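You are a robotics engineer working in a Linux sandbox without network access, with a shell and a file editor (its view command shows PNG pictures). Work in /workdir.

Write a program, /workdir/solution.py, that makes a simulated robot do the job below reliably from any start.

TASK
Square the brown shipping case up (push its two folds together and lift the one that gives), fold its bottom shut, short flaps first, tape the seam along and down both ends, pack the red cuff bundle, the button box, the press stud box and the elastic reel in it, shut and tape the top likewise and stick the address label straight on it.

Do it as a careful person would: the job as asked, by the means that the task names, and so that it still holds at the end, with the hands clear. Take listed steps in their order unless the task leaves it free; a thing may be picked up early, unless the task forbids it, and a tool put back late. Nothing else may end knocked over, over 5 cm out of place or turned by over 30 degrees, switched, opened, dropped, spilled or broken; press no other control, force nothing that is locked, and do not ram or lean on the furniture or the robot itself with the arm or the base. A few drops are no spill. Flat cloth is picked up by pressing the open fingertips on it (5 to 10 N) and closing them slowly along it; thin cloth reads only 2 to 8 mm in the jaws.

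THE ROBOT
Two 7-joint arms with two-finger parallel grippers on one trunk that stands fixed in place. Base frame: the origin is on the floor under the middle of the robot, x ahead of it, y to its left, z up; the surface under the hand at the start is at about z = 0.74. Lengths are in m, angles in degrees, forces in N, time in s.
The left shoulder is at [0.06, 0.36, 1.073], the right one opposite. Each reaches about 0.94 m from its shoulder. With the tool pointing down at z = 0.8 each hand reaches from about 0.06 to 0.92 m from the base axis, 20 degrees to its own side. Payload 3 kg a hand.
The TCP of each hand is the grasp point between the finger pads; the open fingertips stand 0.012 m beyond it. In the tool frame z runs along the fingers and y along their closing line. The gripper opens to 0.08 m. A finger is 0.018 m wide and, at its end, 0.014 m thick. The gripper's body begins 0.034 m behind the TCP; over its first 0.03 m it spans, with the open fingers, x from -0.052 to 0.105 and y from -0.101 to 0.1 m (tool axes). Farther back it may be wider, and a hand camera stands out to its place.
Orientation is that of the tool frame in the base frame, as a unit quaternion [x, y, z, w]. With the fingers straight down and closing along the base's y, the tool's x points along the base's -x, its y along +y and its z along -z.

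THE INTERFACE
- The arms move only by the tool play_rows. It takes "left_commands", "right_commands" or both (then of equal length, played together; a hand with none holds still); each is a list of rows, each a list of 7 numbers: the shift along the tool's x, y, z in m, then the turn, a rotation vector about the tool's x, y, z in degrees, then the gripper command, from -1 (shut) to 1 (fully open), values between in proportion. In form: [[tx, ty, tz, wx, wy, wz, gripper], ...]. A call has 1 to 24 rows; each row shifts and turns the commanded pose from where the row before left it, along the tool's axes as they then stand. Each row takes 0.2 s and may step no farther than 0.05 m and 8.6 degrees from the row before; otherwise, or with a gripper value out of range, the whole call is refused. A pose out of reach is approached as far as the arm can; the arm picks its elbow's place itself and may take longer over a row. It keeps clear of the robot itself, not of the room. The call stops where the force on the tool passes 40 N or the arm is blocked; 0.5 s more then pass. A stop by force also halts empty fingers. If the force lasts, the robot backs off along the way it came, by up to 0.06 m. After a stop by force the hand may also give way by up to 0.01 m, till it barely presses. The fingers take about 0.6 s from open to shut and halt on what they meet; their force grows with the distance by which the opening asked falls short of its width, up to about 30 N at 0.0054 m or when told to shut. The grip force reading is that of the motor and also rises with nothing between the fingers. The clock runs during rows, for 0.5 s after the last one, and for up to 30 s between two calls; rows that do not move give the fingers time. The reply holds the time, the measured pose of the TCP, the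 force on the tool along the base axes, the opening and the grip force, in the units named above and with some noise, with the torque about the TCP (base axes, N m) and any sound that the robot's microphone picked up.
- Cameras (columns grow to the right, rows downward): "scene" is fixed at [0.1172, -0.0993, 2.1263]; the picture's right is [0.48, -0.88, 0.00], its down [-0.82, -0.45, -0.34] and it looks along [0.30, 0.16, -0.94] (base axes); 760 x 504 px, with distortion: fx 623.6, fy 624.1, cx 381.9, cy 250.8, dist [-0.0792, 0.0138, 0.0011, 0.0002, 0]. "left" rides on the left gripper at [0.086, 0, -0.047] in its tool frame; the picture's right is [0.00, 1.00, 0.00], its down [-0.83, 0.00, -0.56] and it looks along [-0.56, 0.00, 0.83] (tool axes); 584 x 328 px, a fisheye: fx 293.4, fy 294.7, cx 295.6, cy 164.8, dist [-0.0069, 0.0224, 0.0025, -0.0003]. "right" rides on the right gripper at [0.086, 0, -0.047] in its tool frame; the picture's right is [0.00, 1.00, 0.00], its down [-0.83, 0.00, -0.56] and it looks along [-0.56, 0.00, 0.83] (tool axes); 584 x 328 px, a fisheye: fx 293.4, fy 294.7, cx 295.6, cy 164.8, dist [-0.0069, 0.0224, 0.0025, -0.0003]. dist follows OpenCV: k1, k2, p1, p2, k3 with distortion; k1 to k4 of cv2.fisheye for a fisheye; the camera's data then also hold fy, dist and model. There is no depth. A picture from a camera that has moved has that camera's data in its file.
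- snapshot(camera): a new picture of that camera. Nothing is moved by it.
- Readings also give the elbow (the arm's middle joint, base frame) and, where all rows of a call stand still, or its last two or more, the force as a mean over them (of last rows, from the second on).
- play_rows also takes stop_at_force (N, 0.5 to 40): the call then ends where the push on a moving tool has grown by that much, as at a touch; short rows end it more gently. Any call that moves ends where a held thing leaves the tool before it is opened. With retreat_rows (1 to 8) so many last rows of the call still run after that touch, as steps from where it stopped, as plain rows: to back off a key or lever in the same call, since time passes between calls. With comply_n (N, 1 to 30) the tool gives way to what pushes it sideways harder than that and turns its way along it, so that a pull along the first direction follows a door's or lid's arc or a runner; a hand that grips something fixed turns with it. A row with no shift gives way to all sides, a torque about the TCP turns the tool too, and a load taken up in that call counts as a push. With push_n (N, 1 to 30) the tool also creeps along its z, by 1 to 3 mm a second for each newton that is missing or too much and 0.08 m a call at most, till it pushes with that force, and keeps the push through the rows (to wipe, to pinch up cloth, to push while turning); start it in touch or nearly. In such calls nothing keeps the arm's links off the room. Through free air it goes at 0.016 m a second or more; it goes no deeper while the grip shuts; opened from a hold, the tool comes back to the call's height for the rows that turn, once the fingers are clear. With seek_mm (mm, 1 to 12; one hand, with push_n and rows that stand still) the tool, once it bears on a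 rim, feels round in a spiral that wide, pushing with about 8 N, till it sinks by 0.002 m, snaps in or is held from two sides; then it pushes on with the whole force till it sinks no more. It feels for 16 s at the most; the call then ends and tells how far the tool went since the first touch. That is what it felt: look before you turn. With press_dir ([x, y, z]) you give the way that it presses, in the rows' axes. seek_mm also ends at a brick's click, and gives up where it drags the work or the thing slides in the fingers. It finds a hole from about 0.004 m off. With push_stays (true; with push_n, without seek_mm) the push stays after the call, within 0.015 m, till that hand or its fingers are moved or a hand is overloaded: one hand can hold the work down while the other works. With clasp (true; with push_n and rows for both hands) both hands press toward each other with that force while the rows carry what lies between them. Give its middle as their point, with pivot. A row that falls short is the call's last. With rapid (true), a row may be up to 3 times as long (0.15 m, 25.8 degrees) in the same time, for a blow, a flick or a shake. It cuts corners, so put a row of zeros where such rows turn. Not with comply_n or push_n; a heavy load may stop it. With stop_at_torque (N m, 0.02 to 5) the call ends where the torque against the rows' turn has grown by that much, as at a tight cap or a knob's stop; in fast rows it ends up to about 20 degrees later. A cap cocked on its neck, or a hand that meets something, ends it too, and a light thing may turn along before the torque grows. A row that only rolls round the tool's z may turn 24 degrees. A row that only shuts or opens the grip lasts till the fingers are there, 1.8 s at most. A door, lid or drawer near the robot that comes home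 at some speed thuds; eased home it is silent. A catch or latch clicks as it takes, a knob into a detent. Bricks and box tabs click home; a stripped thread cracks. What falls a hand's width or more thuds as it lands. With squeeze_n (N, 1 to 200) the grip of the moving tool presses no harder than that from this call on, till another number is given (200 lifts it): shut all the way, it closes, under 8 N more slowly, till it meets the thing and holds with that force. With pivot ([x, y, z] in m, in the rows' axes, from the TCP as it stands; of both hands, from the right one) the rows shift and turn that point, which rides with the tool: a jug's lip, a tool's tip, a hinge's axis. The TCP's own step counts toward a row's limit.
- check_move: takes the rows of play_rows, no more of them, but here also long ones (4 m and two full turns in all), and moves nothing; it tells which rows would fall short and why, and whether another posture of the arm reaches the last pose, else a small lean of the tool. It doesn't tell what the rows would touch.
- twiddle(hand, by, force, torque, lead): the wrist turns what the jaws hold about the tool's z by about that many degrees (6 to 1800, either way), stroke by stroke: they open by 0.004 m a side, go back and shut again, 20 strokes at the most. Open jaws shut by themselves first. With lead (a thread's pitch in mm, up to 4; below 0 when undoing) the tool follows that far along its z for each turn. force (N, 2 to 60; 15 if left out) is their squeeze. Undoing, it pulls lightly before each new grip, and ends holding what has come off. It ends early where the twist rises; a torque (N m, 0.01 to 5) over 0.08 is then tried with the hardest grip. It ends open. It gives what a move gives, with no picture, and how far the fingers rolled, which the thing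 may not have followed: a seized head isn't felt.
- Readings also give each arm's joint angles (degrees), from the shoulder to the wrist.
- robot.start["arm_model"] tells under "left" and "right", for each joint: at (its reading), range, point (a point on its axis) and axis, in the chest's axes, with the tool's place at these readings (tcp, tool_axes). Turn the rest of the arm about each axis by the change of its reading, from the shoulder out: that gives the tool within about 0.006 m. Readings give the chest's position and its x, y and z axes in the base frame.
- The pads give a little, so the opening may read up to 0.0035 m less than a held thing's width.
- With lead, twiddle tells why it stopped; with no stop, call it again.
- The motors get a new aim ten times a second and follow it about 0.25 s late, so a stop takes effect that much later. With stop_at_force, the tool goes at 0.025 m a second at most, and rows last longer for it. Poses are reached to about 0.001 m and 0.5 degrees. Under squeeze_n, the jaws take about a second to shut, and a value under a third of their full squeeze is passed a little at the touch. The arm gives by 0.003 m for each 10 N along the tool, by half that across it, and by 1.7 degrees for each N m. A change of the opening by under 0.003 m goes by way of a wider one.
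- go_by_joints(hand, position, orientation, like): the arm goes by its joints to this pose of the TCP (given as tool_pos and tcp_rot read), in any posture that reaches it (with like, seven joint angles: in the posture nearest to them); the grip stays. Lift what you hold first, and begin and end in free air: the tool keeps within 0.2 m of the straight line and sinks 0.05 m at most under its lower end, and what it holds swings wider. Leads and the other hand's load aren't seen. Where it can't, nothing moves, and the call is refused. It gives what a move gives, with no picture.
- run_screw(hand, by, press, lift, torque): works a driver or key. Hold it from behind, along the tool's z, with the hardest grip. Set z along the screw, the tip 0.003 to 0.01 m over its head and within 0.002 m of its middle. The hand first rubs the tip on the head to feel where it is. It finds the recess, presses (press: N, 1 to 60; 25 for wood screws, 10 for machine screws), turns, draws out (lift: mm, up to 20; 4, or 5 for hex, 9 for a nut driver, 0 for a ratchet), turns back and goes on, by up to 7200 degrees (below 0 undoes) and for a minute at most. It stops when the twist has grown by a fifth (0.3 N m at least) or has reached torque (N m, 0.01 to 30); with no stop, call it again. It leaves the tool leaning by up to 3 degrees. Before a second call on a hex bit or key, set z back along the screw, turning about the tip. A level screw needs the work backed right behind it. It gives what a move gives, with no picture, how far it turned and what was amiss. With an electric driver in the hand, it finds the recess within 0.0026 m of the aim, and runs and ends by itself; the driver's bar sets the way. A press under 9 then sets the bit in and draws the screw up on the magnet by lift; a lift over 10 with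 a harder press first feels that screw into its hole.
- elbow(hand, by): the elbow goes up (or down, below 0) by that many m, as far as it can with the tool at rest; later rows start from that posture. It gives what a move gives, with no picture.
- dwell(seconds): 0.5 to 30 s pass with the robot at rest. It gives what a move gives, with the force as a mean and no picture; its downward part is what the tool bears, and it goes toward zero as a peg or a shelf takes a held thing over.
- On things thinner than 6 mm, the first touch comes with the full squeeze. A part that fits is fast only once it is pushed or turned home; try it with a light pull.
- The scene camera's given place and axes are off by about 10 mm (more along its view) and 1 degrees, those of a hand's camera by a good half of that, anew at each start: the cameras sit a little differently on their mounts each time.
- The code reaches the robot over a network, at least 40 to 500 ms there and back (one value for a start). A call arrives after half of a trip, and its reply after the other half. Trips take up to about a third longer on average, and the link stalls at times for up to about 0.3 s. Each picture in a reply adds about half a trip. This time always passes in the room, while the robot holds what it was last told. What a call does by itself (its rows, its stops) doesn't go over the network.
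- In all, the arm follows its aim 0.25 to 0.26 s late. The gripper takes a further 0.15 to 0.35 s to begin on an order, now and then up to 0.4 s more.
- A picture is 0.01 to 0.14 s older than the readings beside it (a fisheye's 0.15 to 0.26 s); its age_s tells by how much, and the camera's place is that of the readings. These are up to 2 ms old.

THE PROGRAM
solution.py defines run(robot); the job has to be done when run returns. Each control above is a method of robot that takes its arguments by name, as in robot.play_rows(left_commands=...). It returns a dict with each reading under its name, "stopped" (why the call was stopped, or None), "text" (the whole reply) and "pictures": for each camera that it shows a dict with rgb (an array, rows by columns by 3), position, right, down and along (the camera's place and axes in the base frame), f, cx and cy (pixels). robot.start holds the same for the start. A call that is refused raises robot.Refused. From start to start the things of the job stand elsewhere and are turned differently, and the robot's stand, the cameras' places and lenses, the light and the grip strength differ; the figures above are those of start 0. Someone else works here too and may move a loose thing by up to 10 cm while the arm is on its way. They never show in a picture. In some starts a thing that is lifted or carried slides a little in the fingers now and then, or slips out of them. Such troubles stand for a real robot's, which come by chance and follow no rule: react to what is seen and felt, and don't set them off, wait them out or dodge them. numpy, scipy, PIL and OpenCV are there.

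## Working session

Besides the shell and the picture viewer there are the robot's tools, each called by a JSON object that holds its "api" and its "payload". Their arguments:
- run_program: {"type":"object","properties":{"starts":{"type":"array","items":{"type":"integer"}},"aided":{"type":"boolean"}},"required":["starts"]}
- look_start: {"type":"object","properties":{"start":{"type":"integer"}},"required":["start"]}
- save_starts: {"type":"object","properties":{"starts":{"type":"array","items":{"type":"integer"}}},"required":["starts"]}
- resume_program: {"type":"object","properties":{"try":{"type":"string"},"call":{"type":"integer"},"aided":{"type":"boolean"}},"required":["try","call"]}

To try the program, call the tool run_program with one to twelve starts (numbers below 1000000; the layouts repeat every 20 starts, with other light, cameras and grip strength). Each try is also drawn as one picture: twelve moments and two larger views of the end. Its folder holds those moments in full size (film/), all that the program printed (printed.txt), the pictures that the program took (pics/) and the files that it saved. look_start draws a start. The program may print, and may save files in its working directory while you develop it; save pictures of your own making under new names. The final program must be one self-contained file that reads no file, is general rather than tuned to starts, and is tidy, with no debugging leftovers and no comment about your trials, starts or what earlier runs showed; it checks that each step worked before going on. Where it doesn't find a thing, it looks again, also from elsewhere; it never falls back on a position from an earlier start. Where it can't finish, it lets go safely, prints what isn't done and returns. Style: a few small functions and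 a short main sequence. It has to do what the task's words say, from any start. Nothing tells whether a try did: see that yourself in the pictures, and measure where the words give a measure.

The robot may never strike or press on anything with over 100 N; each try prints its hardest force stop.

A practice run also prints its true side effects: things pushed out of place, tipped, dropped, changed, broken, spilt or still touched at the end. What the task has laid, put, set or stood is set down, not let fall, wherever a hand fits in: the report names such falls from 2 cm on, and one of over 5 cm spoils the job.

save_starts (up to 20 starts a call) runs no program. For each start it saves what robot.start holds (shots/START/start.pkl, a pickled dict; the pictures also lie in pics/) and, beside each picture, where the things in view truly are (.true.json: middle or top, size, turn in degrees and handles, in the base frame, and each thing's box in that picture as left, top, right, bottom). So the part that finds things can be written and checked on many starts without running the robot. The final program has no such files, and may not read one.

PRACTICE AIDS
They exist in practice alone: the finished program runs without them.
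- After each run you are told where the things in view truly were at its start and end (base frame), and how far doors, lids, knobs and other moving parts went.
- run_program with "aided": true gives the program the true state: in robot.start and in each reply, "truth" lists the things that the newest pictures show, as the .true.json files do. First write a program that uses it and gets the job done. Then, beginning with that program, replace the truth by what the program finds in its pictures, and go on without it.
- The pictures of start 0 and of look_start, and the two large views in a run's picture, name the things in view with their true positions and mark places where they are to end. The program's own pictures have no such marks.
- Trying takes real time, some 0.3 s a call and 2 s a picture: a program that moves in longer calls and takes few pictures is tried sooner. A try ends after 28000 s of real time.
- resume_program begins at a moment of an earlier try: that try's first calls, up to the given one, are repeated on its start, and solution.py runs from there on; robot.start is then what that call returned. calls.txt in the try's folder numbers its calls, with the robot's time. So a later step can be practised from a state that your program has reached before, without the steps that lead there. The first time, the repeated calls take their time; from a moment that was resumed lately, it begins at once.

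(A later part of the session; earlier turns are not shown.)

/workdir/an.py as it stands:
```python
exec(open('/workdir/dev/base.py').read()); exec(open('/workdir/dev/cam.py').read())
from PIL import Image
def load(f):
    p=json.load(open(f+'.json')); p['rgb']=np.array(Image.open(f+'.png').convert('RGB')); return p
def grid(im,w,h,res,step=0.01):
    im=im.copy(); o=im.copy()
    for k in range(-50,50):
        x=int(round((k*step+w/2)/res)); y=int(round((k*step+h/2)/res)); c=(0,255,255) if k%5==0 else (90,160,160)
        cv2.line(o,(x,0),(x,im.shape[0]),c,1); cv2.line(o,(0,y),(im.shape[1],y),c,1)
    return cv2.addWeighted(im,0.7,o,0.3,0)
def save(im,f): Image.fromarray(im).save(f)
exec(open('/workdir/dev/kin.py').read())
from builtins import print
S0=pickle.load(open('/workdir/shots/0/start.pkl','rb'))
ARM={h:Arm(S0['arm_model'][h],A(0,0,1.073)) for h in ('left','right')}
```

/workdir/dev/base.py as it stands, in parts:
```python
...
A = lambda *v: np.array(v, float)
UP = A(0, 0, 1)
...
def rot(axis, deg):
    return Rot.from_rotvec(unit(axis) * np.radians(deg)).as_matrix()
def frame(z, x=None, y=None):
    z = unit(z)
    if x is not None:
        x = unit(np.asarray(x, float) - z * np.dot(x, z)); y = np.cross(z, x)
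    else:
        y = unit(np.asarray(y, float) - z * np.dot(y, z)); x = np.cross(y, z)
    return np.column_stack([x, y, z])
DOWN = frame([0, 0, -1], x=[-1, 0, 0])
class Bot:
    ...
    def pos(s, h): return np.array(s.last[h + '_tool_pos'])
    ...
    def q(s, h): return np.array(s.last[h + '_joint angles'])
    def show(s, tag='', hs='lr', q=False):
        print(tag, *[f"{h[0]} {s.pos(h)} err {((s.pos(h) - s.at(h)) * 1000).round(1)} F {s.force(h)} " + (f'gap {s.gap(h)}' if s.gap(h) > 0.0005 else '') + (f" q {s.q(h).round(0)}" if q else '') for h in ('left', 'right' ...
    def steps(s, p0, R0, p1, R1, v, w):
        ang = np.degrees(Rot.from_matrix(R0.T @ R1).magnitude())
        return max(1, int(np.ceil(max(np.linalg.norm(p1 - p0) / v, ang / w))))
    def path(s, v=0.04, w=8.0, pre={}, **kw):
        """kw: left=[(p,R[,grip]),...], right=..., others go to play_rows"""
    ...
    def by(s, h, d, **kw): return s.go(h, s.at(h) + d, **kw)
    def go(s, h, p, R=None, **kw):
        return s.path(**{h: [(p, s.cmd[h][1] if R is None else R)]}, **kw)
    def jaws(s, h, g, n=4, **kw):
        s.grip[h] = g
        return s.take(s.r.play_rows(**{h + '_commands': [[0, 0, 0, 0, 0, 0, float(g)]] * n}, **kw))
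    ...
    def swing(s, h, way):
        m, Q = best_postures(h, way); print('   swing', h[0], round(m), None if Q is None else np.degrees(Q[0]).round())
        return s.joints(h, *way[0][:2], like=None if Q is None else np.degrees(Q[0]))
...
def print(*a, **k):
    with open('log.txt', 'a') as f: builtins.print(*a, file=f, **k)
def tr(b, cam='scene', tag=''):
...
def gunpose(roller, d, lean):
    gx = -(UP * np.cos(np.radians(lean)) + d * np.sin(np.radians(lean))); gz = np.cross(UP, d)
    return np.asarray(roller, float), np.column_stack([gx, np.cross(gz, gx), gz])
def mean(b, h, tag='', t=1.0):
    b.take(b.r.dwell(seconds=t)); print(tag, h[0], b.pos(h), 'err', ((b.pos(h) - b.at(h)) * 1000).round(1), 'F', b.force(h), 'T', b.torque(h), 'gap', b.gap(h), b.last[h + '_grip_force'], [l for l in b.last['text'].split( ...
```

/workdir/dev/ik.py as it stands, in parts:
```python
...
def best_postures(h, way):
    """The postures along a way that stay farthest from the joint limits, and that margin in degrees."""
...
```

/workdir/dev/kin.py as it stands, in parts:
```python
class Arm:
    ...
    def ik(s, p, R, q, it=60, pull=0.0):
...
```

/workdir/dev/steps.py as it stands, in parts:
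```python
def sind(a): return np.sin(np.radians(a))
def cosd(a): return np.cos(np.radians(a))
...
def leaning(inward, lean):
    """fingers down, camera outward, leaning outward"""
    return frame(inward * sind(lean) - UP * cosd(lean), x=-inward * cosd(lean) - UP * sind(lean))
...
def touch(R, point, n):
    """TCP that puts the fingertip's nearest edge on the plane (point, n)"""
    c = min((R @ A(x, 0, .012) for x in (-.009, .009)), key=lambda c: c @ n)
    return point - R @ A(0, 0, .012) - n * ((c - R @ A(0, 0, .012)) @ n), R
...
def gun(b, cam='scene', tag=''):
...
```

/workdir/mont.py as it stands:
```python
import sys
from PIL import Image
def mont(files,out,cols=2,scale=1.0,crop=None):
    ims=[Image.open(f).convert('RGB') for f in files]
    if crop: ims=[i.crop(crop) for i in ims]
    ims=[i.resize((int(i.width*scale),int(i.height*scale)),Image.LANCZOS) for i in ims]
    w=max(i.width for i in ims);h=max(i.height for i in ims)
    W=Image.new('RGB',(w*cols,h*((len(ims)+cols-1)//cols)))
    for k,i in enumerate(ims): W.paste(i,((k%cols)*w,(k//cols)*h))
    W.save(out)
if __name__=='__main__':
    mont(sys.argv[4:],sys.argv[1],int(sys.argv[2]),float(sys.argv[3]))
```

{"api": "resume_program", "payload": {"try": "runs/022_start15", "call": 114, "aided": true}}

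```text
start 15: the program crashed; ended at 326 s after 16 calls; force stops 0; side effects: parcel gun is still touched; picture: runs/023_start15/film.png
truly, at the start (base frame, m): brown shipping case middle [0.522, 0.045, 0.742], turned -101.0 degrees; red cuff bundle middle [0.52, 0.424, 0.762], turned 75.0 degrees; brown shipping case inside top [0.478, 0.053, 0.818], turned -101.0 degrees; button box middle [0.642, 0.388, 0.762], turned 159.0 degrees; press stud box middle [0.666, 0.469, 0.764], turned 167.0 degrees; elastic reel middle [0.537, 0.509, 0.766], turned 73.0 degrees; address label middle [0.853, -0.194, 0.815], turned -78.0 degrees; brown shipping case back bottom flap middle [0.407, -0.086, 0.751], turned to 0.0 degrees (shut 90.0, open 0.0); brown shipping case right bottom flap middle [0.404, -0.121, 0.744], turned to -0.0 degrees (shut 90.0, open 0.0); brown shipping case back wall middle [0.494, -0.102, 0.751], turned to 178.0 degrees (shut 90.0, open 0.0); brown shipping case right wall middle [0.487, -0.137, 0.744], turned to 2.0 degrees (shut 90.0, open 0.0); brown shipping case front bottom flap middle [0.435, 0.062, 0.742], turned to 0.0 degrees (shut 90.0, open 0.0); brown shipping case left bottom flap middle [0.445, 0.095, 0.748], turned to 0.0 degrees (shut 90.0, open 0.0); brown shipping case left wall middle [0.529, 0.08, 0.748], turned to 2.0 degrees (shut 90.0, open 0.0); brown shipping case back top flap middle [0.581, -0.119, 0.751], turned to 0.0 degrees (shut 90.0, open 0.0); grey trims tray middle [0.587, 0.448, 0.748], turned 73.0 degrees
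truly, at the end (base frame, m): brown shipping case middle [0.498, -0.051, 0.866], turned -46.0 degrees; red cuff bundle middle [0.52, 0.424, 0.762], turned 75.0 degrees; brown shipping case inside top [0.553, 0.002, 0.911], turned -46.0 degrees; button box middle [0.642, 0.388, 0.762], turned 159.0 degrees; press stud box middle [0.666, 0.469, 0.764], turned 167.0 degrees; elastic reel middle [0.537, 0.509, 0.766], turned 73.0 degrees; address label middle [0.853, -0.194, 0.815], turned -78.0 degrees; red tape gun middle [0.605, -0.366, 1.119], turned 27.0 degrees; grey trims tray middle [0.587, 0.448, 0.748], turned 73.0 degrees; brown shipping case right bottom flap middle [0.605, -0.051, 0.915], turned to 87.2 degrees (shut 90.0, open 0.0); brown shipping case right wall middle [0.631, -0.079, 0.866], turned to 89.5 degrees (shut 90.0, open 0.0); brown shipping case front bottom flap middle [0.518, -0.032, 0.943], turned to 48.1 degrees (shut 90.0, open 0.0); brown shipping case left bottom flap middle [0.503, 0.055, 0.915], turned to 87.2 degrees (shut 90.0, open 0.0); brown shipping case left wall middle [0.476, 0.082, 0.866], turned to 89.5 degrees (shut 90.0, open 0.0); brown shipping case back bottom flap middle [0.589, 0.035, 0.943], turned to 48.3 degrees (shut 90.0, open 0.0)
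truly, parts that move: brown shipping case back bottom flap turns from 90 (shut) to 0 (open) degrees: 0 at the start, -52.8 to 90.3 on the way, 48.3 at the end; brown shipping case right bottom flap turns from 90 (shut) to 0 (open) degrees: -0 at the start, -0 to 90 on the way, 87.2 at the end; brown shipping case back wall turns from 90 (shut) to 0 (open) degrees: 178 at the start, 90.1 to 178 on the way, 90.5 at the end; brown shipping case right wall turns from 90 (shut) to 0 (open) degrees: 2 at the start, 2 to 89.9 on the way, 89.5 at the end; brown shipping case front bottom flap turns from 90 (shut) to 0 (open) degrees: 0 at the start, -52.1 to 89.6 on the way, 48.1 at the end; brown shipping case left bottom flap turns from 90 (shut) to 0 (open) degrees: 0 at the start, 0 to 90 on the way, 87.2 at the end; brown shipping case left wall turns from 90 (shut) to 0 (open) degrees: 2 at the start, 2 to 89.9 on the way, 89.5 at the end; brown shipping case back top flap turns from 90 (shut) to 0 (open) degrees: 0 at the start, 0 to 0.9 on the way, 0.7 at the end
Traceback (most recent call last):
  File "solution.py", line 265, in run
    b.swing('right', [tool(*w) for w in W]); mean(b, 'right', 'upright', 2); gun(b)
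    ~~~~~~~^^^^^^^^^^^^^^^^^^^^^^^^^^^^^^^^
  File "solution.py", line 85, in swing
    return s.joints(h, *way[0][:2], like=None if Q is None else np.degrees(Q[0]))
           ~~~~~~~~^^^^^^^^^^^^^^^^^^^^^^^^^^^^^^^^^^^^^^^^^^^^^^^^^^^^^^^^^^^^^^
  File "solution.py", line 80, in joints
    rep = s.take(s.r.go_by_joints(hand=h, position=[float(a) for a in p], orientation=[float(a) for a in Rot.from_matrix(R).as_quat()], **kw))
                 ~~~~~~~~~~~~~~~~^^^^^^^^^^^^^^^^^^^^^^^^^^^^^^^^^^^^^^^^^^^^^^^^^^^^^^^^^^^^^^^^^^^^^^^^^^^^^^^^^^^^^^^^^^^^^^^^^^^^^^^^^^^^
Refused: it found no way there; nothing moved
```

```bash
cd /workdir && ./lg 1 200; tail -1 runs/023_start15/calls.txt; ls runs/023_start15/film
```

```text
   swing l 42 [ -3. -20.  -5. 132.  -2.  67.  -6.]
   swing r 22 [  79.   77. -112.  133.   87.   94.   97.]
at r [ 0.5733 -0.3983  0.7636] err [0.1 0.  0.1] F [-0.7 -0.3  0.7] T [-0.02  0.04  0.02] gap 0.0524 0.1 []
[ 0.5736 -0.3996  0.765 ]
  gun in tool [ 0.044 -0.016  0.012] case [0.498, -0.051, 0.866] -46.0 90 48.1
gripped r [ 0.5736 -0.3986  0.7636] err [ 0.4 -0.3  0.1] F [-0.1  0.5  0.3] T [ 0.03 -0.01 -0.11] gap 0.0222 22.9 []
  gun in tool [ 0.043 -0.017  0.011] case [0.498, -0.051, 0.866] -46.0 90 48.1
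lifted r [ 0.5726 -0.4001  0.8638] err [-0.6 -1.8  0.3] F [-0.4  0.  -3.6] T [-0.21  0.22 -0.01] gap 0.0222 22.8 []
  gun in tool [ 0.043 -0.018  0.012] case [0.498, -0.051, 0.866] -46.0 90 48.1
lifted r [ 0.5729 -0.4019  1.1136] err [-0.3 -3.6  0.1] F [-1.   0.3 -3.4] T [-0.2   0.22  0.05] gap 0.0222 23.3 []
  gun in tool [ 0.044 -0.017  0.012] case [0.498, -0.051, 0.866] -46.0 90 48.1 48.3
   swing r 28 [-59.  55.  79. 114. -82.  -0.  27.]
129 325.3 s snapshot
00_200s.png
01_212s.png
02_223s.png
03_257s.png
04_287s.png
05_292s.png
06_292s.png
07_307s.png
08_312s.png
09_319s.png
10_325s.png
11_326s.png
```

```bash
cd /workdir
cat > k5.py <<'E'
exec(open('/workdir/an.py').read()); exec(open('/workdir/dev/ik.py').read()); exec(open('/workdir/dev/steps.py').read())
pg = A(-0.185, 0.036, -0.004)
def tapepath(c, d, top, Rg=DOWN, a0=-5, a1=52):
    e=.1255
    W = [(-e, top - .055, a0), (-e, top, a0), (-.113, top + .012, a0), (-.05, top + .012, 5), (0.04, top + .012, 10), (.113, top + .012, 25), (e, top, a1 - 5), (e, top - .05, a1), (e, top - .05, 30)]
    out = []
    for s, z, lean in W:
        p, G = gunpose(c + d * s + UP * z, d, lean); out.append((p + G @ pg, G @ Rg))
    return out
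GR = {'tail 0': DOWN, 'tail 12': rot(A(0, 1, 0), -12) @ DOWN, 'nose 22': rot(A(0, 1, 0), -22) @ rot(UP, 180) @ DOWN}
if __name__ == '__main__':
 for name, Rg in GR.items():
  print(name, '  P= (.42,-.1) (.42,.1) (.52,-.15) (.52,.1) (.6,0) (.66,-.1) (.66,.1)')
  for th in (-60,-45,-30, -15, 0, 15, 30, 45, 60, 75, 90):
    d = A(-cosd(th), sind(th), 0); s = f'{th:4d}'
    for c in ((.42, -.1),(.42,.1), (.52, -.15), (.52, .1), (.6, 0), (.66, -.1),(.66,.1)):
        s+=' |'
        for top in (.105, .178):
            m, Q = best_postures('right', tapepath(A(*c, .74), d, top, Rg)); s += f' {m:3.0f}'
            if c == (.52, .1) and top == .105: q = Q
    print(s, *(() if q is None else (np.degrees(q[0]).round().astype(int), np.degrees(q[-4]).round().astype(int))))
E
time python k5.py; cat lay.py | head -40
```

```text
tail 0   P= (.42,-.1) (.42,.1) (.52,-.15) (.52,.1) (.6,0) (.66,-.1) (.66,.1)
 -60 |  36  36 | -99 -99 |  25  33 | -99 -99 | -99 -99 | -99 -99 | -99 -99
 -45 |  28  19 |  21  21 |  36  40 | -99 -99 | -99 -99 | -99 -99 | -99 -99
 -30 |   4  11 |  10   7 |  24  29 | -99   7 | -99 -99 | -99 -99 | -99 -99
 -15 | -12 -33 |  16  17 |   8   6 |  19  16 |  20  19 | -99 -99 | -99 -99 [-7 78 63 67 37 54 71] [  3  12  34 154 109  78 -39]
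   0 | -21 -14 |  15   7 | -99 -99 |  28  19 |  21  16 |  20  18 | -99 -99 [ 35  48 -15  85 115  79  53] [-34  70  77 145 131  30 -87]
  15 |   0 -12 |  -4 -16 |   8   7 |  -3  -4 |  24  16 |  26  26 |  16  14 [ 13  39  13  99 116  60  38] [-14  50  69 142 156  56 -87]
  30 |  -6 -53 | -11  -9 |   7  -1 | -11 -13 |  -1 -10 |   9   8 |  -8 -10 [-37  97  90  96 131  -2 -43] [ -14   89   74  132  163   60 -128]
  45 |  -9  -6 | -11  -9 |  -8 -16 | -12  -9 | -11 -10 |  -5 -16 | -12 -10 [-49 103  84 112 165  19 -84] [  -3   93   76  121  167   75 -132]
  60 |  -9  -5 | -10  -9 | -10 -11 | -11 -15 | -12  -9 | -11 -10 | -12 -15 [-58 104  80 130 164  43 -87] [   8   99   80  107  168   86 -135]
  75 |  -7 -12 |  16  17 | -10  -7 |   6   7 | -12 -11 | -11 -10 |  -1  -1 [  24   11   11  143 -158   67   -6] [  76   51   -9   83 -111   62  -91]
  90 |   3  -6 |  21  22 |  -9  -9 |  30  26 |  12  15 |  -4  -3 | -99 -99 [ -53  -65   98  139 -121   25   23] [  55   67   24   59 -121   81 -109]
tail 12   P= (.42,-.1) (.42,.1) (.52,-.15) (.52,.1) (.6,0) (.66,-.1) (.66,.1)
 -60 |  31  31 | -99 -99 |  33  35 | -99 -99 | -99 -99 | -99 -99 | -99 -99
 -45 |  23  13 |  14  12 |  34  34 | -99 -99 | -99 -99 | -99 -99 | -99 -99
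 -30 |   5   5 |   3   1 |  24  15 | -99 -99 | -99 -99 | -99 -99 | -99 -99
 -15 | -24 -99 |  15  13 |   0  -2 |  23  13 |  17  14 | -99 -99 | -99 -99 [-5 71 58 68 32 52 78] [-47  73  83 150 122  12 -80]
   0 | -24 -11 |  -9  -9 | -11 -99 |   8  10 |  25  24 |  18  16 | -99 -99 [ 44  47 -26  85 110  75  60] [ 75   5 -16 155 156  64 -43]
  15 | -10 -15 | -13  -3 |   3 -19 | -16 -12 |   1   2 |  24  16 |  -0   1 [-11 107 116  59 118 -42 -51] [ -17   58   74  143  174   56 -106]
  30 |  -4  -2 |  -1  12 | -14 -13 |  -3  -0 | -16  -8 |  -7  -7 | -33  -6 [ -35   89   76   93 -145   -4 -121] [  86   21  -14  130 -153   53  -62]
  45 |  -1   9 |  -0   9 |  -3   2 |  -0   9 |  -1   6 | -14  -4 |   1  12 [ -49   99   83  113 -164   21 -109] [  79   30   -6  115 -132   54  -76]
  60 |  -0  11 | -10   0 |  -5   7 | -10   0 |  -3  10 |   0  11 |  -4   6 [ -59  107   83  131 -174   45 -106] [  70   40    4   98 -116   61  -91]
  75 |  -9   1 |  17  21 |  -1   9 |   7  11 | -13   0 |  -6  -0 |  -1   2 [  43    8  -10  139 -157   46   -6] [  54   55   26   78 -116   78 -106]
  90 |  -4  -1 |  24  23 | -11   0 |  24  28 |  14  17 |  -4  -2 | -99 -99 [  58    4  -17  145 -130   55  -17] [  80   75  -28   43  -61   68 -121]
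nose 22   P= (.42,-.1) (.42,.1) (.52,-.15) (.52,.1) (.6,0) (.66,-.1) (.66,.1)
 -60 |  23  23 | -99 -99 |  26  15 | -99 -99 | -99 -99 | -99 -99 | -99 -99
 -45 |   6   7 |   4   6 |  24  24 | -99 -99 | -99 -99 | -99 -99 | -99 -99
 -30 | -11 -11 |   8  -1 |   7   7 | -99 -99 | -99 -99 | -99 -99 | -99 -99
 -15 | -35 -40 |   3   3 |  -7  -8 |  10   9 |  14  10 | -99 -99 | -99 -99 [  2  63  45  66  36  55 -98] [ -30  -31   87  164  146   79 -198]
   0 | -63 -17 | -20  -3 |  -3 -15 |  -7  -1 |  11 -15 |   9  14 | -99 -99 [   1   49   36   84   61   42 -109] [ -30  -21   98  154  171   56 -209]
  15 | -16  -2 |   3  14 | -12  -5 |  -5   5 | -17  -4 |   4   3 | -13  -2 [-32  92  80  99 -58  16 -32] [ -11   45   75  144 -169   60   78]
  30 |   3   8 |  16  27 | -10   1 |  12  20 |  -5   9 | -13  -3 | -18  12 [ -27   68   64   87 -150  -11   86] [  32   26   42  130 -143   59   93]
  45 |   9  17 |   9  21 |   8  12 |  16  27 |  16  25 |   4  14 |  22  24 [ -47   83   79  113 -148   20   71] [  37   38   42  114 -130   69   82]
  60 |  10  16 |   4  17 |  16  18 |   7  18 |  13  24 |  17  28 |  15  26 [ -56   87   83  130 -157   43   82] [  44   48   38   95 -119   78   75]
  75 |   1  11 |  11  22 |  10  23 |   9  21 |   6  17 |  10  21 |  11  20 [ -56   67   85  142 -155   61  108] [  55   59   28   70 -107   82   67]
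  90 |   2   6 |  17  19 |   2  15 | -99 -99 |  11  23 |   7  19 | -99 -99
exec(open('/workdir/an.py').read())
import glob
def truth(s):
    T = {}
    for f in glob.glob(f'/workdir/shots/{s}/pics/*.true.json'):
        for t in json.load(open(f))['things']: T[t['name']] = t
    return T
def rect(t, sx=None, sy=None):
    R = rot(UP, t['yaw']); sx = sx or t['size'][0]; sy = sy or t['size'][1]
    return np.array([np.array(t['centre']) + R @ A(a * sx / 2, b * sy / 2, 0) for a, b in ((-1, -1), (1, -1), (1, 1), (-1, 1))])
if __name__ == '__main__':
    ims = []
    for s in range(20):
        T = truth(s); pic = load(f'/workdir/shots/{s}/pics/000_scene'); res = 0.0034
        im = ortho(pic, A(0.65, 0, 0.74), A(0, -1, 0), A(-1, 0, 0), 1.3, 0.9, res).copy()
        px = lambda P: np.int32(np.stack([(0.65 - P[..., 1]) / res, (1.1 - P[..., 0]) / res], -1))
        for n, col in (('red tape gun', (255, 0, 0)), ('label feeder', (0, 0, 255)), ('grey trims tray', (0, 255, 0)), ('shipping case leaflet', (255, 255, 0))):
            if n in T: cv2.polylines(im, [px(rect(T[n]))], True, col)
        C = T['brown shipping case']; u = rot(UP, C['yaw']) @ A(1, 0, 0)
        cv2.polylines(im, [px(rect({'centre': np.array(C['centre']) + 0.075 * u, 'yaw': C['yaw']}, 0.37, 0.252))], True, (255, 0, 255))
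        for x in (0.3, 0.5, 0.7, 0.9): cv2.circle(im, tuple(px(A(x, 0, 0))), 2, (0, 255, 255), -1)
        cv2.putText(im, str(s), (5, 20), 0, 0.7, (0, 255, 255), 2); ims.append(im)
        print(s, *[f"{n.split()[-1]} {T[n]['centre'][:2]} {T[n]['yaw']:.0f}" for n in ('brown shipping case', 'red tape gun', 'label feeder', 'grey trims tray', 'shipping case leaflet') if n in T])
    save(np.vstack([np.hstack(ims[i:i + 5]) for i in range(0, 20, 5)]), '/workdir/v/a.png')
real	0m31.225s
user	0m26.492s
sys	0m4.315s
```

```bash
cd /workdir
cat > dev/e12.py <<'E'
def run(robot):
    b = Bot(robot)
    def clasp(P, yaw, off):
        v = rot(UP, yaw) @ A(0, 1, 0)
        return {h: touch(leaning(-o, 20), P + o * (.0785 + off) + UP * .15, o) for h, o in (('right', -v), ('left', v))}
    def both(W, **kw): b.path(**{h: [w[h] for w in W] for h in W[0]}, **kw)
    P0 = A(.553, .002, .74); P = A(.57, .02, .74)
    both([clasp(P0, -46, .015)]); both([clasp(P0, -46, -.002)], v=.004); b.show('clasp')
    both([clasp(P0 + (P - P0) * t + UP * .003 * (t < 1), -46 + 46 * t, -.002) for t in np.linspace(0, 1, 10)], v=.01, w=3); b.show('turned')
    both([clasp(P, 0, .02)], v=.004); both([clasp(P + UP * .15, 0, .1)]); tr(b)
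    u = A(1, 0, 0); v = np.cross(UP, u); d = -u; top = .1783
    b.swing('left', [(A(.5, .42, 1.12), DOWN)])
    Rw = rot(UP, 27); roller = A(.606, -.364, .769) + Rw @ A(0.139, -0.059, 0)
    Rg = DOWN; pg = A(-.178, .042, -.004)
    g = roller + Rw @ pg; b.grip['right'] = .3
    b.swing('right', [(g + UP * .3, Rw @ Rg), (g, Rw @ Rg)])
    b.go('right', g + UP * .03); b.go('right', g, v=.005, stop_at_force=4); mean(b, 'right', 'at')
    b.jaws('right', -1, 8); mean(b, 'right', 'gripped'); gun(b)
    b.by('right', UP * .1, v=.01)
    b.by('right', UP * .25, v=.03); mean(b, 'right', 'lifted', 1); gun(b)
    pg = A(-.181, .036, pg[2])
    def tool(s, z, lean):
        p, G = gunpose(P + d * s + UP * z, d, lean); return p + G @ pg, G @ Rg
    e = .1135 + .012
    W = [(-e - .02, top + .06, -5), (-e - .02, top - .05, -5), (-e, top, -5), (-.05, top + .012, 10), (.1, top + .012, 20), (e, top, 47), (e, top - .05, 52), (e, top - .05, 30)]
    b.swing('right', [tool(*w) for w in W]); mean(b, 'right', 'upright', 2); gun(b)
    b.go('right', *tool(*W[1])); gun(b)
    RL = frame(rot(u, -20) @ rot(v, -15) @ -UP, x=d); RL = leaning(u, 20); hp = touch(RL, P + d * .065 + UP * top, UP)[0]; b.grip['left'] = .75
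    b.swing('left', [(hp + UP * .16, RL), (hp, RL)])
    b.go('left', hp + UP * .05); b.go('left', hp - UP * .005, v=.005); mean(b, 'left', 'hold'); gun(b)
    b.by('left', -UP * .003); mean(b, 'left', 'hold'); gun(b)
    b.go('right', *tool(-e + .015, top - .05, -5), v=.003, stop_at_force=2.5); mean(b, 'right', 'wall'); print((b.pos('right') - tool(-e, top - .05, -5)[0]) @ d); gun(b)
E
cat dev/base.py dev/ik.py dev/steps.py dev/e12.py > solution.py
```

```text
(no output)
```

{"api": "resume_program", "payload": {"try": "runs/022_start15", "call": 114, "aided": true}}

```text
start 15: the program ran to its end; ended at 353 s after 34 calls; force stops 0; side effects: parcel back bottom is still touched; parcel front bottom is still touched; parcel gun is still touched; picture: runs/024_start15/film.png
truly, at the start (base frame, m): brown shipping case middle [0.522, 0.045, 0.742], turned -101.0 degrees; red cuff bundle middle [0.52, 0.424, 0.762], turned 75.0 degrees; brown shipping case inside top [0.478, 0.053, 0.818], turned -101.0 degrees; button box middle [0.642, 0.388, 0.762], turned 159.0 degrees; press stud box middle [0.666, 0.469, 0.764], turned 167.0 degrees; elastic reel middle [0.537, 0.509, 0.766], turned 73.0 degrees; address label middle [0.853, -0.194, 0.815], turned -78.0 degrees; brown shipping case back bottom flap middle [0.407, -0.086, 0.751], turned to 0.0 degrees (shut 90.0, open 0.0); brown shipping case right bottom flap middle [0.404, -0.121, 0.744], turned to -0.0 degrees (shut 90.0, open 0.0); brown shipping case back wall middle [0.494, -0.102, 0.751], turned to 178.0 degrees (shut 90.0, open 0.0); brown shipping case right wall middle [0.487, -0.137, 0.744], turned to 2.0 degrees (shut 90.0, open 0.0); brown shipping case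 front bottom flap middle [0.435, 0.062, 0.742], turned to 0.0 degrees (shut 90.0, open 0.0); brown shipping case left bottom flap middle [0.445, 0.095, 0.748], turned to 0.0 degrees (shut 90.0, open 0.0); brown shipping case left wall middle [0.529, 0.08, 0.748], turned to 2.0 degrees (shut 90.0, open 0.0); brown shipping case back top flap middle [0.581, -0.119, 0.751], turned to 0.0 degrees (shut 90.0, open 0.0); grey trims tray middle [0.587, 0.448, 0.748], turned 73.0 degrees
truly, at the end (base frame, m): brown shipping case middle [0.575, -0.005, 0.866], turned 10.0 degrees; red cuff bundle middle [0.52, 0.424, 0.762], turned 75.0 degrees; brown shipping case inside top [0.561, 0.07, 0.911], turned 10.0 degrees; button box middle [0.642, 0.388, 0.762], turned 159.0 degrees; press stud box middle [0.666, 0.469, 0.764], turned 167.0 degrees; elastic reel middle [0.537, 0.509, 0.766], turned 73.0 degrees; address label middle [0.853, -0.194, 0.815], turned -78.0 degrees; brown shipping case left bottom flap middle [0.491, 0.056, 0.913], turned to 89.6 degrees (shut 90.0, open 0.0); red tape gun middle [0.76, 0.02, 1.006], turned 171.0 degrees; brown shipping case front bottom flap middle [0.569, 0.025, 0.939], turned to 54.8 degrees (shut 90.0, open 0.0); brown shipping case left wall middle [0.453, 0.05, 0.866], turned to 88.2 degrees (shut 90.0, open 0.0); brown shipping case back bottom flap middle [0.558, 0.109, 0.918], turned to 89.0 degrees (shut 90.0, open 0.0); brown shipping case right bottom flap middle [0.635, 0.085, 0.913], turned to 89.7 degrees (shut 90.0, open 0.0); brown shipping case back wall middle [0.551, 0.146, 0.866], turned to 91.8 degrees (shut 90.0, open 0.0); brown shipping case left top flap middle [0.452, 0.05, 0.782], turned to -1.1 degrees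 (shut 90.0, open 0.0); brown shipping case front top flap middle [0.575, -0.005, 0.778], turned to 0.9 degrees (shut 90.0, open 0.0)
truly, parts that move: brown shipping case back bottom flap turns from 90 (shut) to 0 (open) degrees: 0 at the start, 0 to 89.9 on the way, 89 at the end; brown shipping case right bottom flap turns from 90 (shut) to 0 (open) degrees: -0 at the start, -0 to 89.7 on the way, 89.7 at the end; brown shipping case back wall turns from 90 (shut) to 0 (open) degrees: 178 at the start, 90.5 to 178 on the way, 91.8 at the end; brown shipping case right wall turns from 90 (shut) to 0 (open) degrees: 2 at the start, 2 to 89.5 on the way, 89.1 at the end; brown shipping case front bottom flap turns from 90 (shut) to 0 (open) degrees: 0 at the start, 0 to 55.9 on the way, 54.8 at the end; brown shipping case left bottom flap turns from 90 (shut) to 0 (open) degrees: 0 at the start, 0 to 89.7 on the way, 89.6 at the end; brown shipping case left wall turns from 90 (shut) to 0 (open) degrees: 2 at the start, 2 to 89.1 on the way, 88.2 at the end; brown shipping case back top flap turns from 90 (shut) to 0 (open) degrees: 0 at the start, 0 to 0.7 on the way, 0.2 at the end
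```

```bash
cd /workdir && ./lg 1 200; tail -1 runs/024_start15/calls.txt; ls runs/024_start15/film
```

```text
clasp l [0.6188 0.0642 0.9001] err [ 1.7  0.3 -1.2] F [2.4 1.6 0.1] gap 0.0798 r [ 0.4869 -0.0615  0.9012] err [-2.  -1.6 -0.1] F [-2.1 -2.2  0.6] gap 0.08 
turned l [0.5705 0.1107 0.8994] err [ 0.5  1.6 -1.9] F [-0.1  3.5 -0.1] gap 0.0798 r [ 0.5695 -0.0717  0.9008] err [-0.5 -2.6 -0.5] F [ 0.2 -3.1 -0.7] gap 0.08 
  case [0.571, -0.057, 0.866] yaw 0.0 tilt 90; babof=47.6 fbof=47.4 baw=90.9 lbof=87.4 rbof=87.4
   swing l 42 [ -3. -20.  -5. 132.  -2.  67.  -6.]
   swing r 40 [-20.  -4.  16. 124.   1.  60. -32.]
at r [ 0.5802 -0.397   0.7651] err [ 1.2 -0.1  0.1] F [ 0.5 -0.1 -0.5] T [ 0.   -0.02 -0.01] gap 0.0521 0.1 []
gripped r [ 0.5802 -0.3969  0.765 ] err [ 1.2 -0.   0. ] F [0.5 0.7 0.9] T [ 0.12 -0.12 -0.08] gap 0.0221 22.4 []
  gun in tool [-0.038  0.018 -0.004] case [0.571, -0.057, 0.866] 0.0 90 47.6 47.4
lifted r [ 0.5786 -0.397   1.1143] err [-0.4 -0.1 -0.7] F [ 0.1 -0.3 -4.2] T [-0.16  0.22 -0.02] gap 0.0221 23.1 []
  gun in tool [-0.038  0.018 -0.004] case [0.571, -0.057, 0.866] 0.0 90 47.6 47.4
   swing r 23 [-26.  68.  78.  77.  31.  43.  86.]
upright r [0.7672 0.024  1.1552] err [ 0.1  0.  -0.3] F [-0.3 -0.3 -4.4] T [ 0.04  0.09 -0.01] gap 0.0221 23.0 []
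  gun in tool [-0.038  0.017 -0.003] case [0.583, -0.022, 0.866] 12.0 90 47.4 47.6
  gun in tool [-0.038  0.017 -0.003] case [0.583, -0.022, 0.866] 12.0 90 47.4 47.6
   swing l 39 [ 49.  -6.  -8. 127. -20.  45.  53.]
hold l [0.5006 0.0186 0.9345] err [-0.3 -1.4  6.8] F [-1.3 -1.8 15.8] T [-0.25  0.08  0.03] gap 0.07 0.0 []
  gun in tool [-0.038  0.017 -0.004] case [0.575, -0.005, 0.866] 10.0 90 55.4 89.3
hold l [0.5006 0.0185 0.934 ] err [-0.3 -1.5  9.3] F [-1.4 -0.1 19.3] T [-0.35  0.13 -0.01] gap 0.0699 0.1 []
  gun in tool [-0.038  0.017 -0.004] case [0.575, -0.005, 0.866] 10.0 90 55.9 89.9
wall r [0.7452 0.0231 1.0455] err [ 0.  -0.1  0.2] F [ 1.3  0.4 -4.1] T [ 0.02 -0.02 -0.02] gap 0.0221 23.1 []
0.0019381985686289793
  gun in tool [-0.038  0.018 -0.003] case [0.575, -0.005, 0.866] 10.0 90 54.8 89.0
148 353.0 s snapshot
00_292s.png
01_292s.png
02_304s.png
03_319s.png
04_327s.png
05_335s.png
06_335s.png
07_337s.png
08_346s.png
09_348s.png
10_353s.png
11_353s.png
```

```bash
cd /workdir
tail -36 runs/024_start15/calls.txt | tr '\n' ';'
```

```text
113 291.8 s play_rows;114 291.9 s snapshot;115 293.9 s play_rows;116 295.5 s play_rows;117 300.0 s play_rows;118 301.9 s play_rows;119 303.6 s play_rows;120 303.7 s snapshot;121 306.7 s go_by_joints;122 309.0 s go_by_joints;123 311.0 s play_rows;124 313.1 s play_rows;125 314.8 s dwell;126 317.7 s play_rows;127 319.3 s dwell;128 319.5 s snapshot;129 322.5 s play_rows;130 324.9 s play_rows;131 326.6 s dwell;132 326.8 s snapshot;133 332.6 s go_by_joints;134 335.2 s dwell;135 335.4 s snapshot;136 336.8 s play_rows;137 337.0 s snapshot;138 339.5 s go_by_joints;139 340.8 s play_rows;140 343.8 s play_rows;141 345.5 s dwell;142 345.7 s snapshot;143 346.6 s play_rows;144 348.3 s dwell;145 348.5 s snapshot;146 351.1 s play_rows;147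 352.8 s dwell;148 353.0 s snapshot;
```

```bash
cd /workdir && cat > dev/e13.py <<'E'
P = A(.571, .0198, .74); u = A(1, 0, 0); v = np.cross(UP, u); d = -u; top = .1783; Rg = DOWN; pg = A(-.181, .036, -.004); e = .1135 + .012
def tool(s, z, lean):
    p, G = gunpose(P + d * s + UP * z, d, lean); return p + G @ pg, G @ Rg
E
cat > dev/e13a.py <<'E'
def run(robot):
    b = Bot(robot); b.grip['right'] = -1
    W = [(-e + .08, top + .2, -5), (-e - .02, top + .06, -5), (-e - .02, top - .05, -5), (-e, top, -5), (-.05, top + .012, 10), (.1, top + .012, 20), (e, top, 47), (e, top - .05, 52), (e, top - .05, 30)]
    b.go('right', A(.55, -.35, 1.28))
    b.swing('right', [tool(*w) for w in W]); mean(b, 'right', 'upright', 2); gun(b)
    b.path(right=[tool(*w) for w in W[1:3]]); gun(b); b.show(q=True)
    RL = leaning(u, 20); hp = touch(RL, P + d * .065 + UP * top, UP)[0]; b.grip['left'] = .75
    b.swing('left', [(hp + UP * .2, RL), (hp, RL)])
    b.go('left', hp + UP * .05); b.go('left', hp - UP * .005, v=.005); mean(b, 'left', 'hold'); gun(b)
    b.by('left', -UP * .003); mean(b, 'left', 'hold'); gun(b)
    b.go('right', *tool(-e + .015, top - .05, -5), v=.003, stop_at_force=2.5); mean(b, 'right', 'wall'); print((b.pos('right') - tool(-e, top - .05, -5)[0]) @ d); gun(b)
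E
cat dev/base.py dev/ik.py dev/steps.py dev/e13.py dev/e13a.py > solution.py
```

```text
(no output)
```

{"api": "resume_program", "payload": {"try": "runs/024_start15", "call": 132, "aided": true}}

```text
start 15: the program crashed; ended at 329 s after 2 calls; force stops 0; side effects: parcel gun is still touched; picture: runs/025_start15/film.png
truly, at the start (base frame, m): brown shipping case middle [0.522, 0.045, 0.742], turned -101.0 degrees; red cuff bundle middle [0.52, 0.424, 0.762], turned 75.0 degrees; brown shipping case inside top [0.478, 0.053, 0.818], turned -101.0 degrees; button box middle [0.642, 0.388, 0.762], turned 159.0 degrees; press stud box middle [0.666, 0.469, 0.764], turned 167.0 degrees; elastic reel middle [0.537, 0.509, 0.766], turned 73.0 degrees; address label middle [0.853, -0.194, 0.815], turned -78.0 degrees; brown shipping case back bottom flap middle [0.407, -0.086, 0.751], turned to 0.0 degrees (shut 90.0, open 0.0); brown shipping case right bottom flap middle [0.404, -0.121, 0.744], turned to -0.0 degrees (shut 90.0, open 0.0); brown shipping case back wall middle [0.494, -0.102, 0.751], turned to 178.0 degrees (shut 90.0, open 0.0); brown shipping case right wall middle [0.487, -0.137, 0.744], turned to 2.0 degrees (shut 90.0, open 0.0); brown shipping case front bottom flap middle [0.435, 0.062, 0.742], turned to 0.0 degrees (shut 90.0, open 0.0); brown shipping case left bottom flap middle [0.445, 0.095, 0.748], turned to 0.0 degrees (shut 90.0, open 0.0); brown shipping case left wall middle [0.529, 0.08, 0.748], turned to 2.0 degrees (shut 90.0, open 0.0); brown shipping case back top flap middle [0.581, -0.119, 0.751], turned to 0.0 degrees (shut 90.0, open 0.0); grey trims tray middle [0.587, 0.448, 0.748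], turned 73.0 degrees
truly, at the end (base frame, m): brown shipping case middle [0.571, -0.057, 0.866], turned 0.0 degrees; red cuff bundle middle [0.52, 0.424, 0.762], turned 75.0 degrees; brown shipping case inside top [0.571, 0.02, 0.911], turned 0.0 degrees; button box middle [0.642, 0.388, 0.762], turned 159.0 degrees; press stud box middle [0.666, 0.469, 0.764], turned 167.0 degrees; elastic reel middle [0.537, 0.509, 0.766], turned 73.0 degrees; address label middle [0.853, -0.194, 0.815], turned -78.0 degrees; red tape gun middle [0.576, -0.317, 1.284], turned 27.0 degrees; grey trims tray middle [0.587, 0.448, 0.748], turned 73.0 degrees; brown shipping case back bottom flap middle [0.574, 0.068, 0.943], turned to 47.6 degrees (shut 90.0, open 0.0); brown shipping case back wall middle [0.574, 0.096, 0.866], turned to 90.9 degrees (shut 90.0, open 0.0)
truly, parts that move: brown shipping case back bottom flap turns from 90 (shut) to 0 (open) degrees: 0 at the start, 0 to 48.3 on the way, 47.6 at the end; brown shipping case right bottom flap turns from 90 (shut) to 0 (open) degrees: -0 at the start, -0 to 87.4 on the way, 87.4 at the end; brown shipping case back wall turns from 90 (shut) to 0 (open) degrees: 178 at the start, 90.5 to 178 on the way, 90.9 at the end; brown shipping case right wall turns from 90 (shut) to 0 (open) degrees: 2 at the start, 2 to 89.5 on the way, 89.1 at the end; brown shipping case front bottom flap turns from 90 (shut) to 0 (open) degrees: 0 at the start, 0 to 48.1 on the way, 47.4 at the end; brown shipping case left bottom flap turns from 90 (shut) to 0 (open) degrees: 0 at the start, 0 to 87.4 on the way, 87.4 at the end; brown shipping case left wall turns from 90 (shut) to 0 (open) degrees: 2 at the start, 2 to 2 on the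 way, 2 at the end; brown shipping case back top flap turns from 90 (shut) to 0 (open) degrees: 0 at the start, 0 to 0.7 on the way, 0.1 at the end
Traceback (most recent call last):
  File "solution.py", line 254, in run
    b.swing('right', [tool(*w) for w in W]); mean(b, 'right', 'upright', 2); gun(b)
    ~~~~~~~^^^^^^^^^^^^^^^^^^^^^^^^^^^^^^^^
  File "solution.py", line 85, in swing
    return s.joints(h, *way[0][:2], like=None if Q is None else np.degrees(Q[0]))
           ~~~~~~~~^^^^^^^^^^^^^^^^^^^^^^^^^^^^^^^^^^^^^^^^^^^^^^^^^^^^^^^^^^^^^^
  File "solution.py", line 80, in joints
    rep = s.take(s.r.go_by_joints(hand=h, position=[float(a) for a in p], orientation=[float(a) for a in Rot.from_matrix(R).as_quat()], **kw))
                 ~~~~~~~~~~~~~~~~^^^^^^^^^^^^^^^^^^^^^^^^^^^^^^^^^^^^^^^^^^^^^^^^^^^^^^^^^^^^^^^^^^^^^^^^^^^^^^^^^^^^^^^^^^^^^^^^^^^^^^^^^^^^
Refused: it found no way there; nothing moved
```

```bash
cd /workdir && ./lg 1 200; tail -1 runs/025_start15/calls.txt; python mont.py v/a.png 2 1 runs/025_start15/film/11_*.png $(ls runs/025_start15/pics/*scene.png | tail -1)
```

```text
   swing r 23 [-41.  55.  93.  96.  37.  34.  93.]
133 328.6 s play_rows
```

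View /workdir/v/a.png

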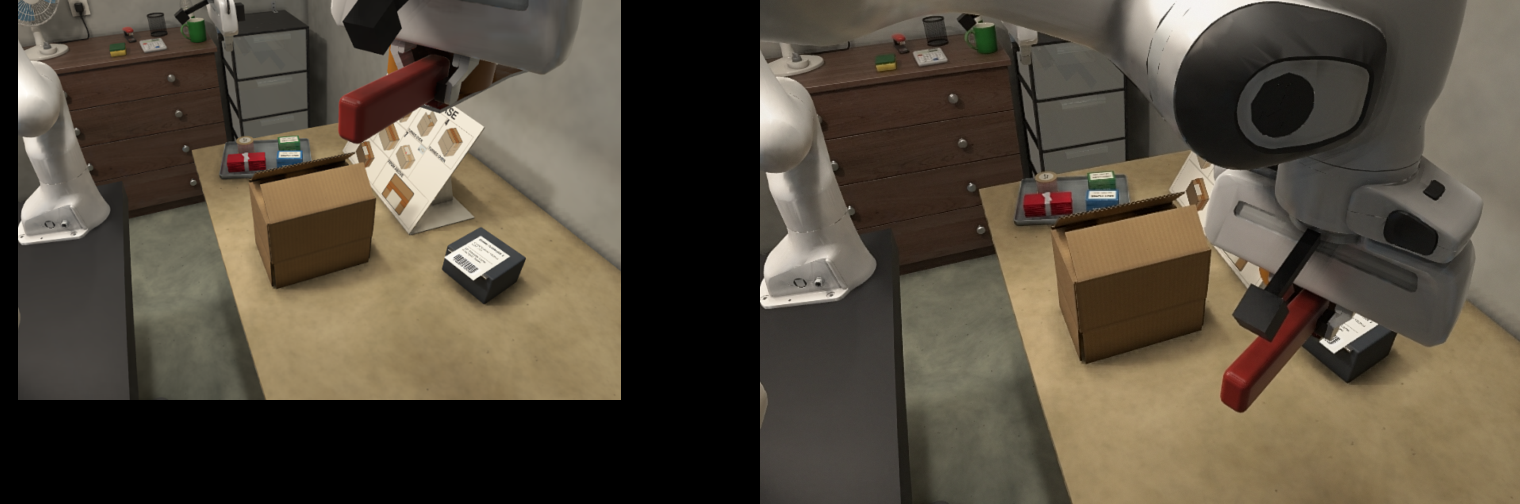

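```bash
cd /workdir && python - <<'E'
s=open('dev/e13a.py').read()
s=s.replace("""    b.go('right', A(.55, -.35, 1.28))
    b.swing('right', [tool(*w) for w in W]); mean""","""    b.path(right=[(A(.58, -.3, 1.2), tool(*W[0])[1]), tool(-e - .02, top + .1, -5)], w=5); b.show(q=True); mean""")
open('dev/e13a.py','w').write(s)
E
cat dev/base.py dev/ik.py dev/steps.py dev/e13.py dev/e13a.py > solution.py
```

```text
(no output)
```

{"api": "resume_program", "payload": {"try": "runs/024_start15", "call": 132, "aided": true}}

```text
start 15: the program ran to its end; ended at 357 s after 17 calls; force stops 0; side effects: parcel back bottom is still touched; parcel front bottom is still touched; parcel gun is still touched; picture: runs/026_start15/film.png
truly, at the start (base frame, m): brown shipping case middle [0.522, 0.045, 0.742], turned -101.0 degrees; red cuff bundle middle [0.52, 0.424, 0.762], turned 75.0 degrees; brown shipping case inside top [0.478, 0.053, 0.818], turned -101.0 degrees; button box middle [0.642, 0.388, 0.762], turned 159.0 degrees; press stud box middle [0.666, 0.469, 0.764], turned 167.0 degrees; elastic reel middle [0.537, 0.509, 0.766], turned 73.0 degrees; address label middle [0.853, -0.194, 0.815], turned -78.0 degrees; brown shipping case back bottom flap middle [0.407, -0.086, 0.751], turned to 0.0 degrees (shut 90.0, open 0.0); brown shipping case right bottom flap middle [0.404, -0.121, 0.744], turned to -0.0 degrees (shut 90.0, open 0.0); brown shipping case back wall middle [0.494, -0.102, 0.751], turned to 178.0 degrees (shut 90.0, open 0.0); brown shipping case right wall middle [0.487, -0.137, 0.744], turned to 2.0 degrees (shut 90.0, open 0.0); brown shipping case front bottom flap middle [0.435, 0.062, 0.742], turned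 to 0.0 degrees (shut 90.0, open 0.0); brown shipping case left bottom flap middle [0.445, 0.095, 0.748], turned to 0.0 degrees (shut 90.0, open 0.0); brown shipping case left wall middle [0.529, 0.08, 0.748], turned to 2.0 degrees (shut 90.0, open 0.0); brown shipping case back top flap middle [0.581, -0.119, 0.751], turned to 0.0 degrees (shut 90.0, open 0.0); grey trims tray middle [0.587, 0.448, 0.748], turned 73.0 degrees
truly, at the end (base frame, m): brown shipping case middle [0.572, -0.058, 0.866], turned 0.0 degrees; red cuff bundle middle [0.52, 0.424, 0.762], turned 75.0 degrees; brown shipping case inside top [0.572, 0.019, 0.911], turned 0.0 degrees; button box middle [0.642, 0.388, 0.762], turned 159.0 degrees; press stud box middle [0.666, 0.469, 0.764], turned 167.0 degrees; elastic reel middle [0.537, 0.509, 0.766], turned 73.0 degrees; address label middle [0.853, -0.194, 0.815], turned -78.0 degrees; brown shipping case left bottom flap middle [0.499, 0.018, 0.914], turned to 89.4 degrees (shut 90.0, open 0.0); red tape gun middle [0.761, 0.021, 1.007], turned 174.0 degrees; brown shipping case front bottom flap middle [0.572, -0.02, 0.921], turned to 84.6 degrees (shut 90.0, open 0.0); brown shipping case left wall middle [0.461, 0.019, 0.866], turned to 89.1 degrees (shut 90.0, open 0.0); brown shipping case back bottom flap middle [0.574, 0.057, 0.92], turned to 85.3 degrees (shut 90.0, open 0.0); brown shipping case back wall middle [0.574, 0.095, 0.866], turned to 90.9 degrees (shut 90.0, open 0.0); brown shipping case right bottom flap middle [0.646, 0.019, 0.914], turned to 89.5 degrees (shut 90.0, open 0.0); brown shipping case left top flap middle [0.46, 0.019, 0.781], turned to -1.1 degrees (shut 90.0, open 0.0); brown shipping case front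 top flap middle [0.572, -0.057, 0.778], turned to 1.2 degrees (shut 90.0, open 0.0)
truly, parts that move: brown shipping case back bottom flap turns from 90 (shut) to 0 (open) degrees: 0 at the start, 0 to 90.3 on the way, 85.3 at the end; brown shipping case right bottom flap turns from 90 (shut) to 0 (open) degrees: -0 at the start, -0 to 90 on the way, 89.5 at the end; brown shipping case back wall turns from 90 (shut) to 0 (open) degrees: 178 at the start, 90.8 to 178 on the way, 90.9 at the end; brown shipping case right wall turns from 90 (shut) to 0 (open) degrees: 2 at the start, 2 to 89.1 on the way, 89.1 at the end; brown shipping case front bottom flap turns from 90 (shut) to 0 (open) degrees: 0 at the start, 0 to 90.3 on the way, 84.6 at the end; brown shipping case left bottom flap turns from 90 (shut) to 0 (open) degrees: 0 at the start, 0 to 90 on the way, 89.4 at the end; brown shipping case left wall turns from 90 (shut) to 0 (open) degrees: 2 at the start, 2 to 89.2 on the way, 89.1 at the end; brown shipping case back top flap turns from 90 (shut) to 0 (open) degrees: 0 at the start, 0 to 0.3 on the way, 0.3 at the end
```

```bash
cd /workdir && ./lg 1 300; tail -1 runs/026_start15/calls.txt; python mont.py v/a.png 2 1 runs/026_start15/film/11_*.png $(ls runs/026_start15/pics/*scene.png | tail -1)
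```

```text
 l [0.5002 0.4198 1.1202] err [0.1 0.  0.1] F [-0.2  0.   0.4] gap 0.0798 q [ -4. -20.  -4. 132.  -1.  68.  -7.] r [0.77   0.0235 1.1962] err [ 1.9 -0.3  0.7] F [ 0.  -0.2 -4.6] gap 0.0219 q [ 1. 40. 23. 70. 82. 67. 76.] 
upright r [0.7699 0.0238 1.1961] err [1.8 0.  0.6] F [ 0.2  0.2 -2.9] T [0.05 0.06 0.  ] gap 0.0219 22.9 []
  gun in tool [-0.038  0.017 -0.004] case [0.571, -0.057, 0.866] 0.0 90 47.6 47.4
  gun in tool [-0.038  0.017 -0.003] case [0.571, -0.057, 0.866] 0.0 90 47.6 47.4
 l [0.5004 0.42   1.12  ] err [ 0.3  0.2 -0.1] F [-1.4 -0.4 -0.5] gap 0.0798 q [ -4. -20.  -4. 132.  -1.  68.  -7.] r [0.7675 0.0239 1.0469] err [-0.6  0.1  1.4] F [-0.1  0.5 -5. ] gap 0.0219 q [ 0. 50. 24. 75. 84. 67. 62.] 
   swing l 39 [ 34.  -8.   6. 124. -16.  50.  49.]
hold l [0.5016 0.0189 0.9335] err [-0.3 -0.9  5.8] F [-2.2  0.6 10.7] T [-0.03  0.04  0.04] gap 0.0689 0.1 []
  gun in tool [-0.037  0.018 -0.004] case [0.572, -0.057, 0.866] 0.0 90 89.2 89.8
hold l [0.5016 0.0185 0.933 ] err [-0.3 -1.3  8.3] F [-2.1  1.1 17. ] T [0.19 0.12 0.02] gap 0.0689 0.1 []
  gun in tool [-0.038  0.017 -0.004] case [0.572, -0.058, 0.866] 0.0 90 90.3 90.3
wall r [0.7465 0.0244 1.0464] err [ 0.3 -0.1  0.3] F [ 1.  -0.4 -4.7] T [-0.01 -0.24 -0.04] gap 0.0219 22.6 []
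0.0016381985686287903
  gun in tool [-0.038  0.018 -0.004] case [0.572, -0.058, 0.866] 0.0 90 84.6 85.3
149 357.1 s snapshot
```

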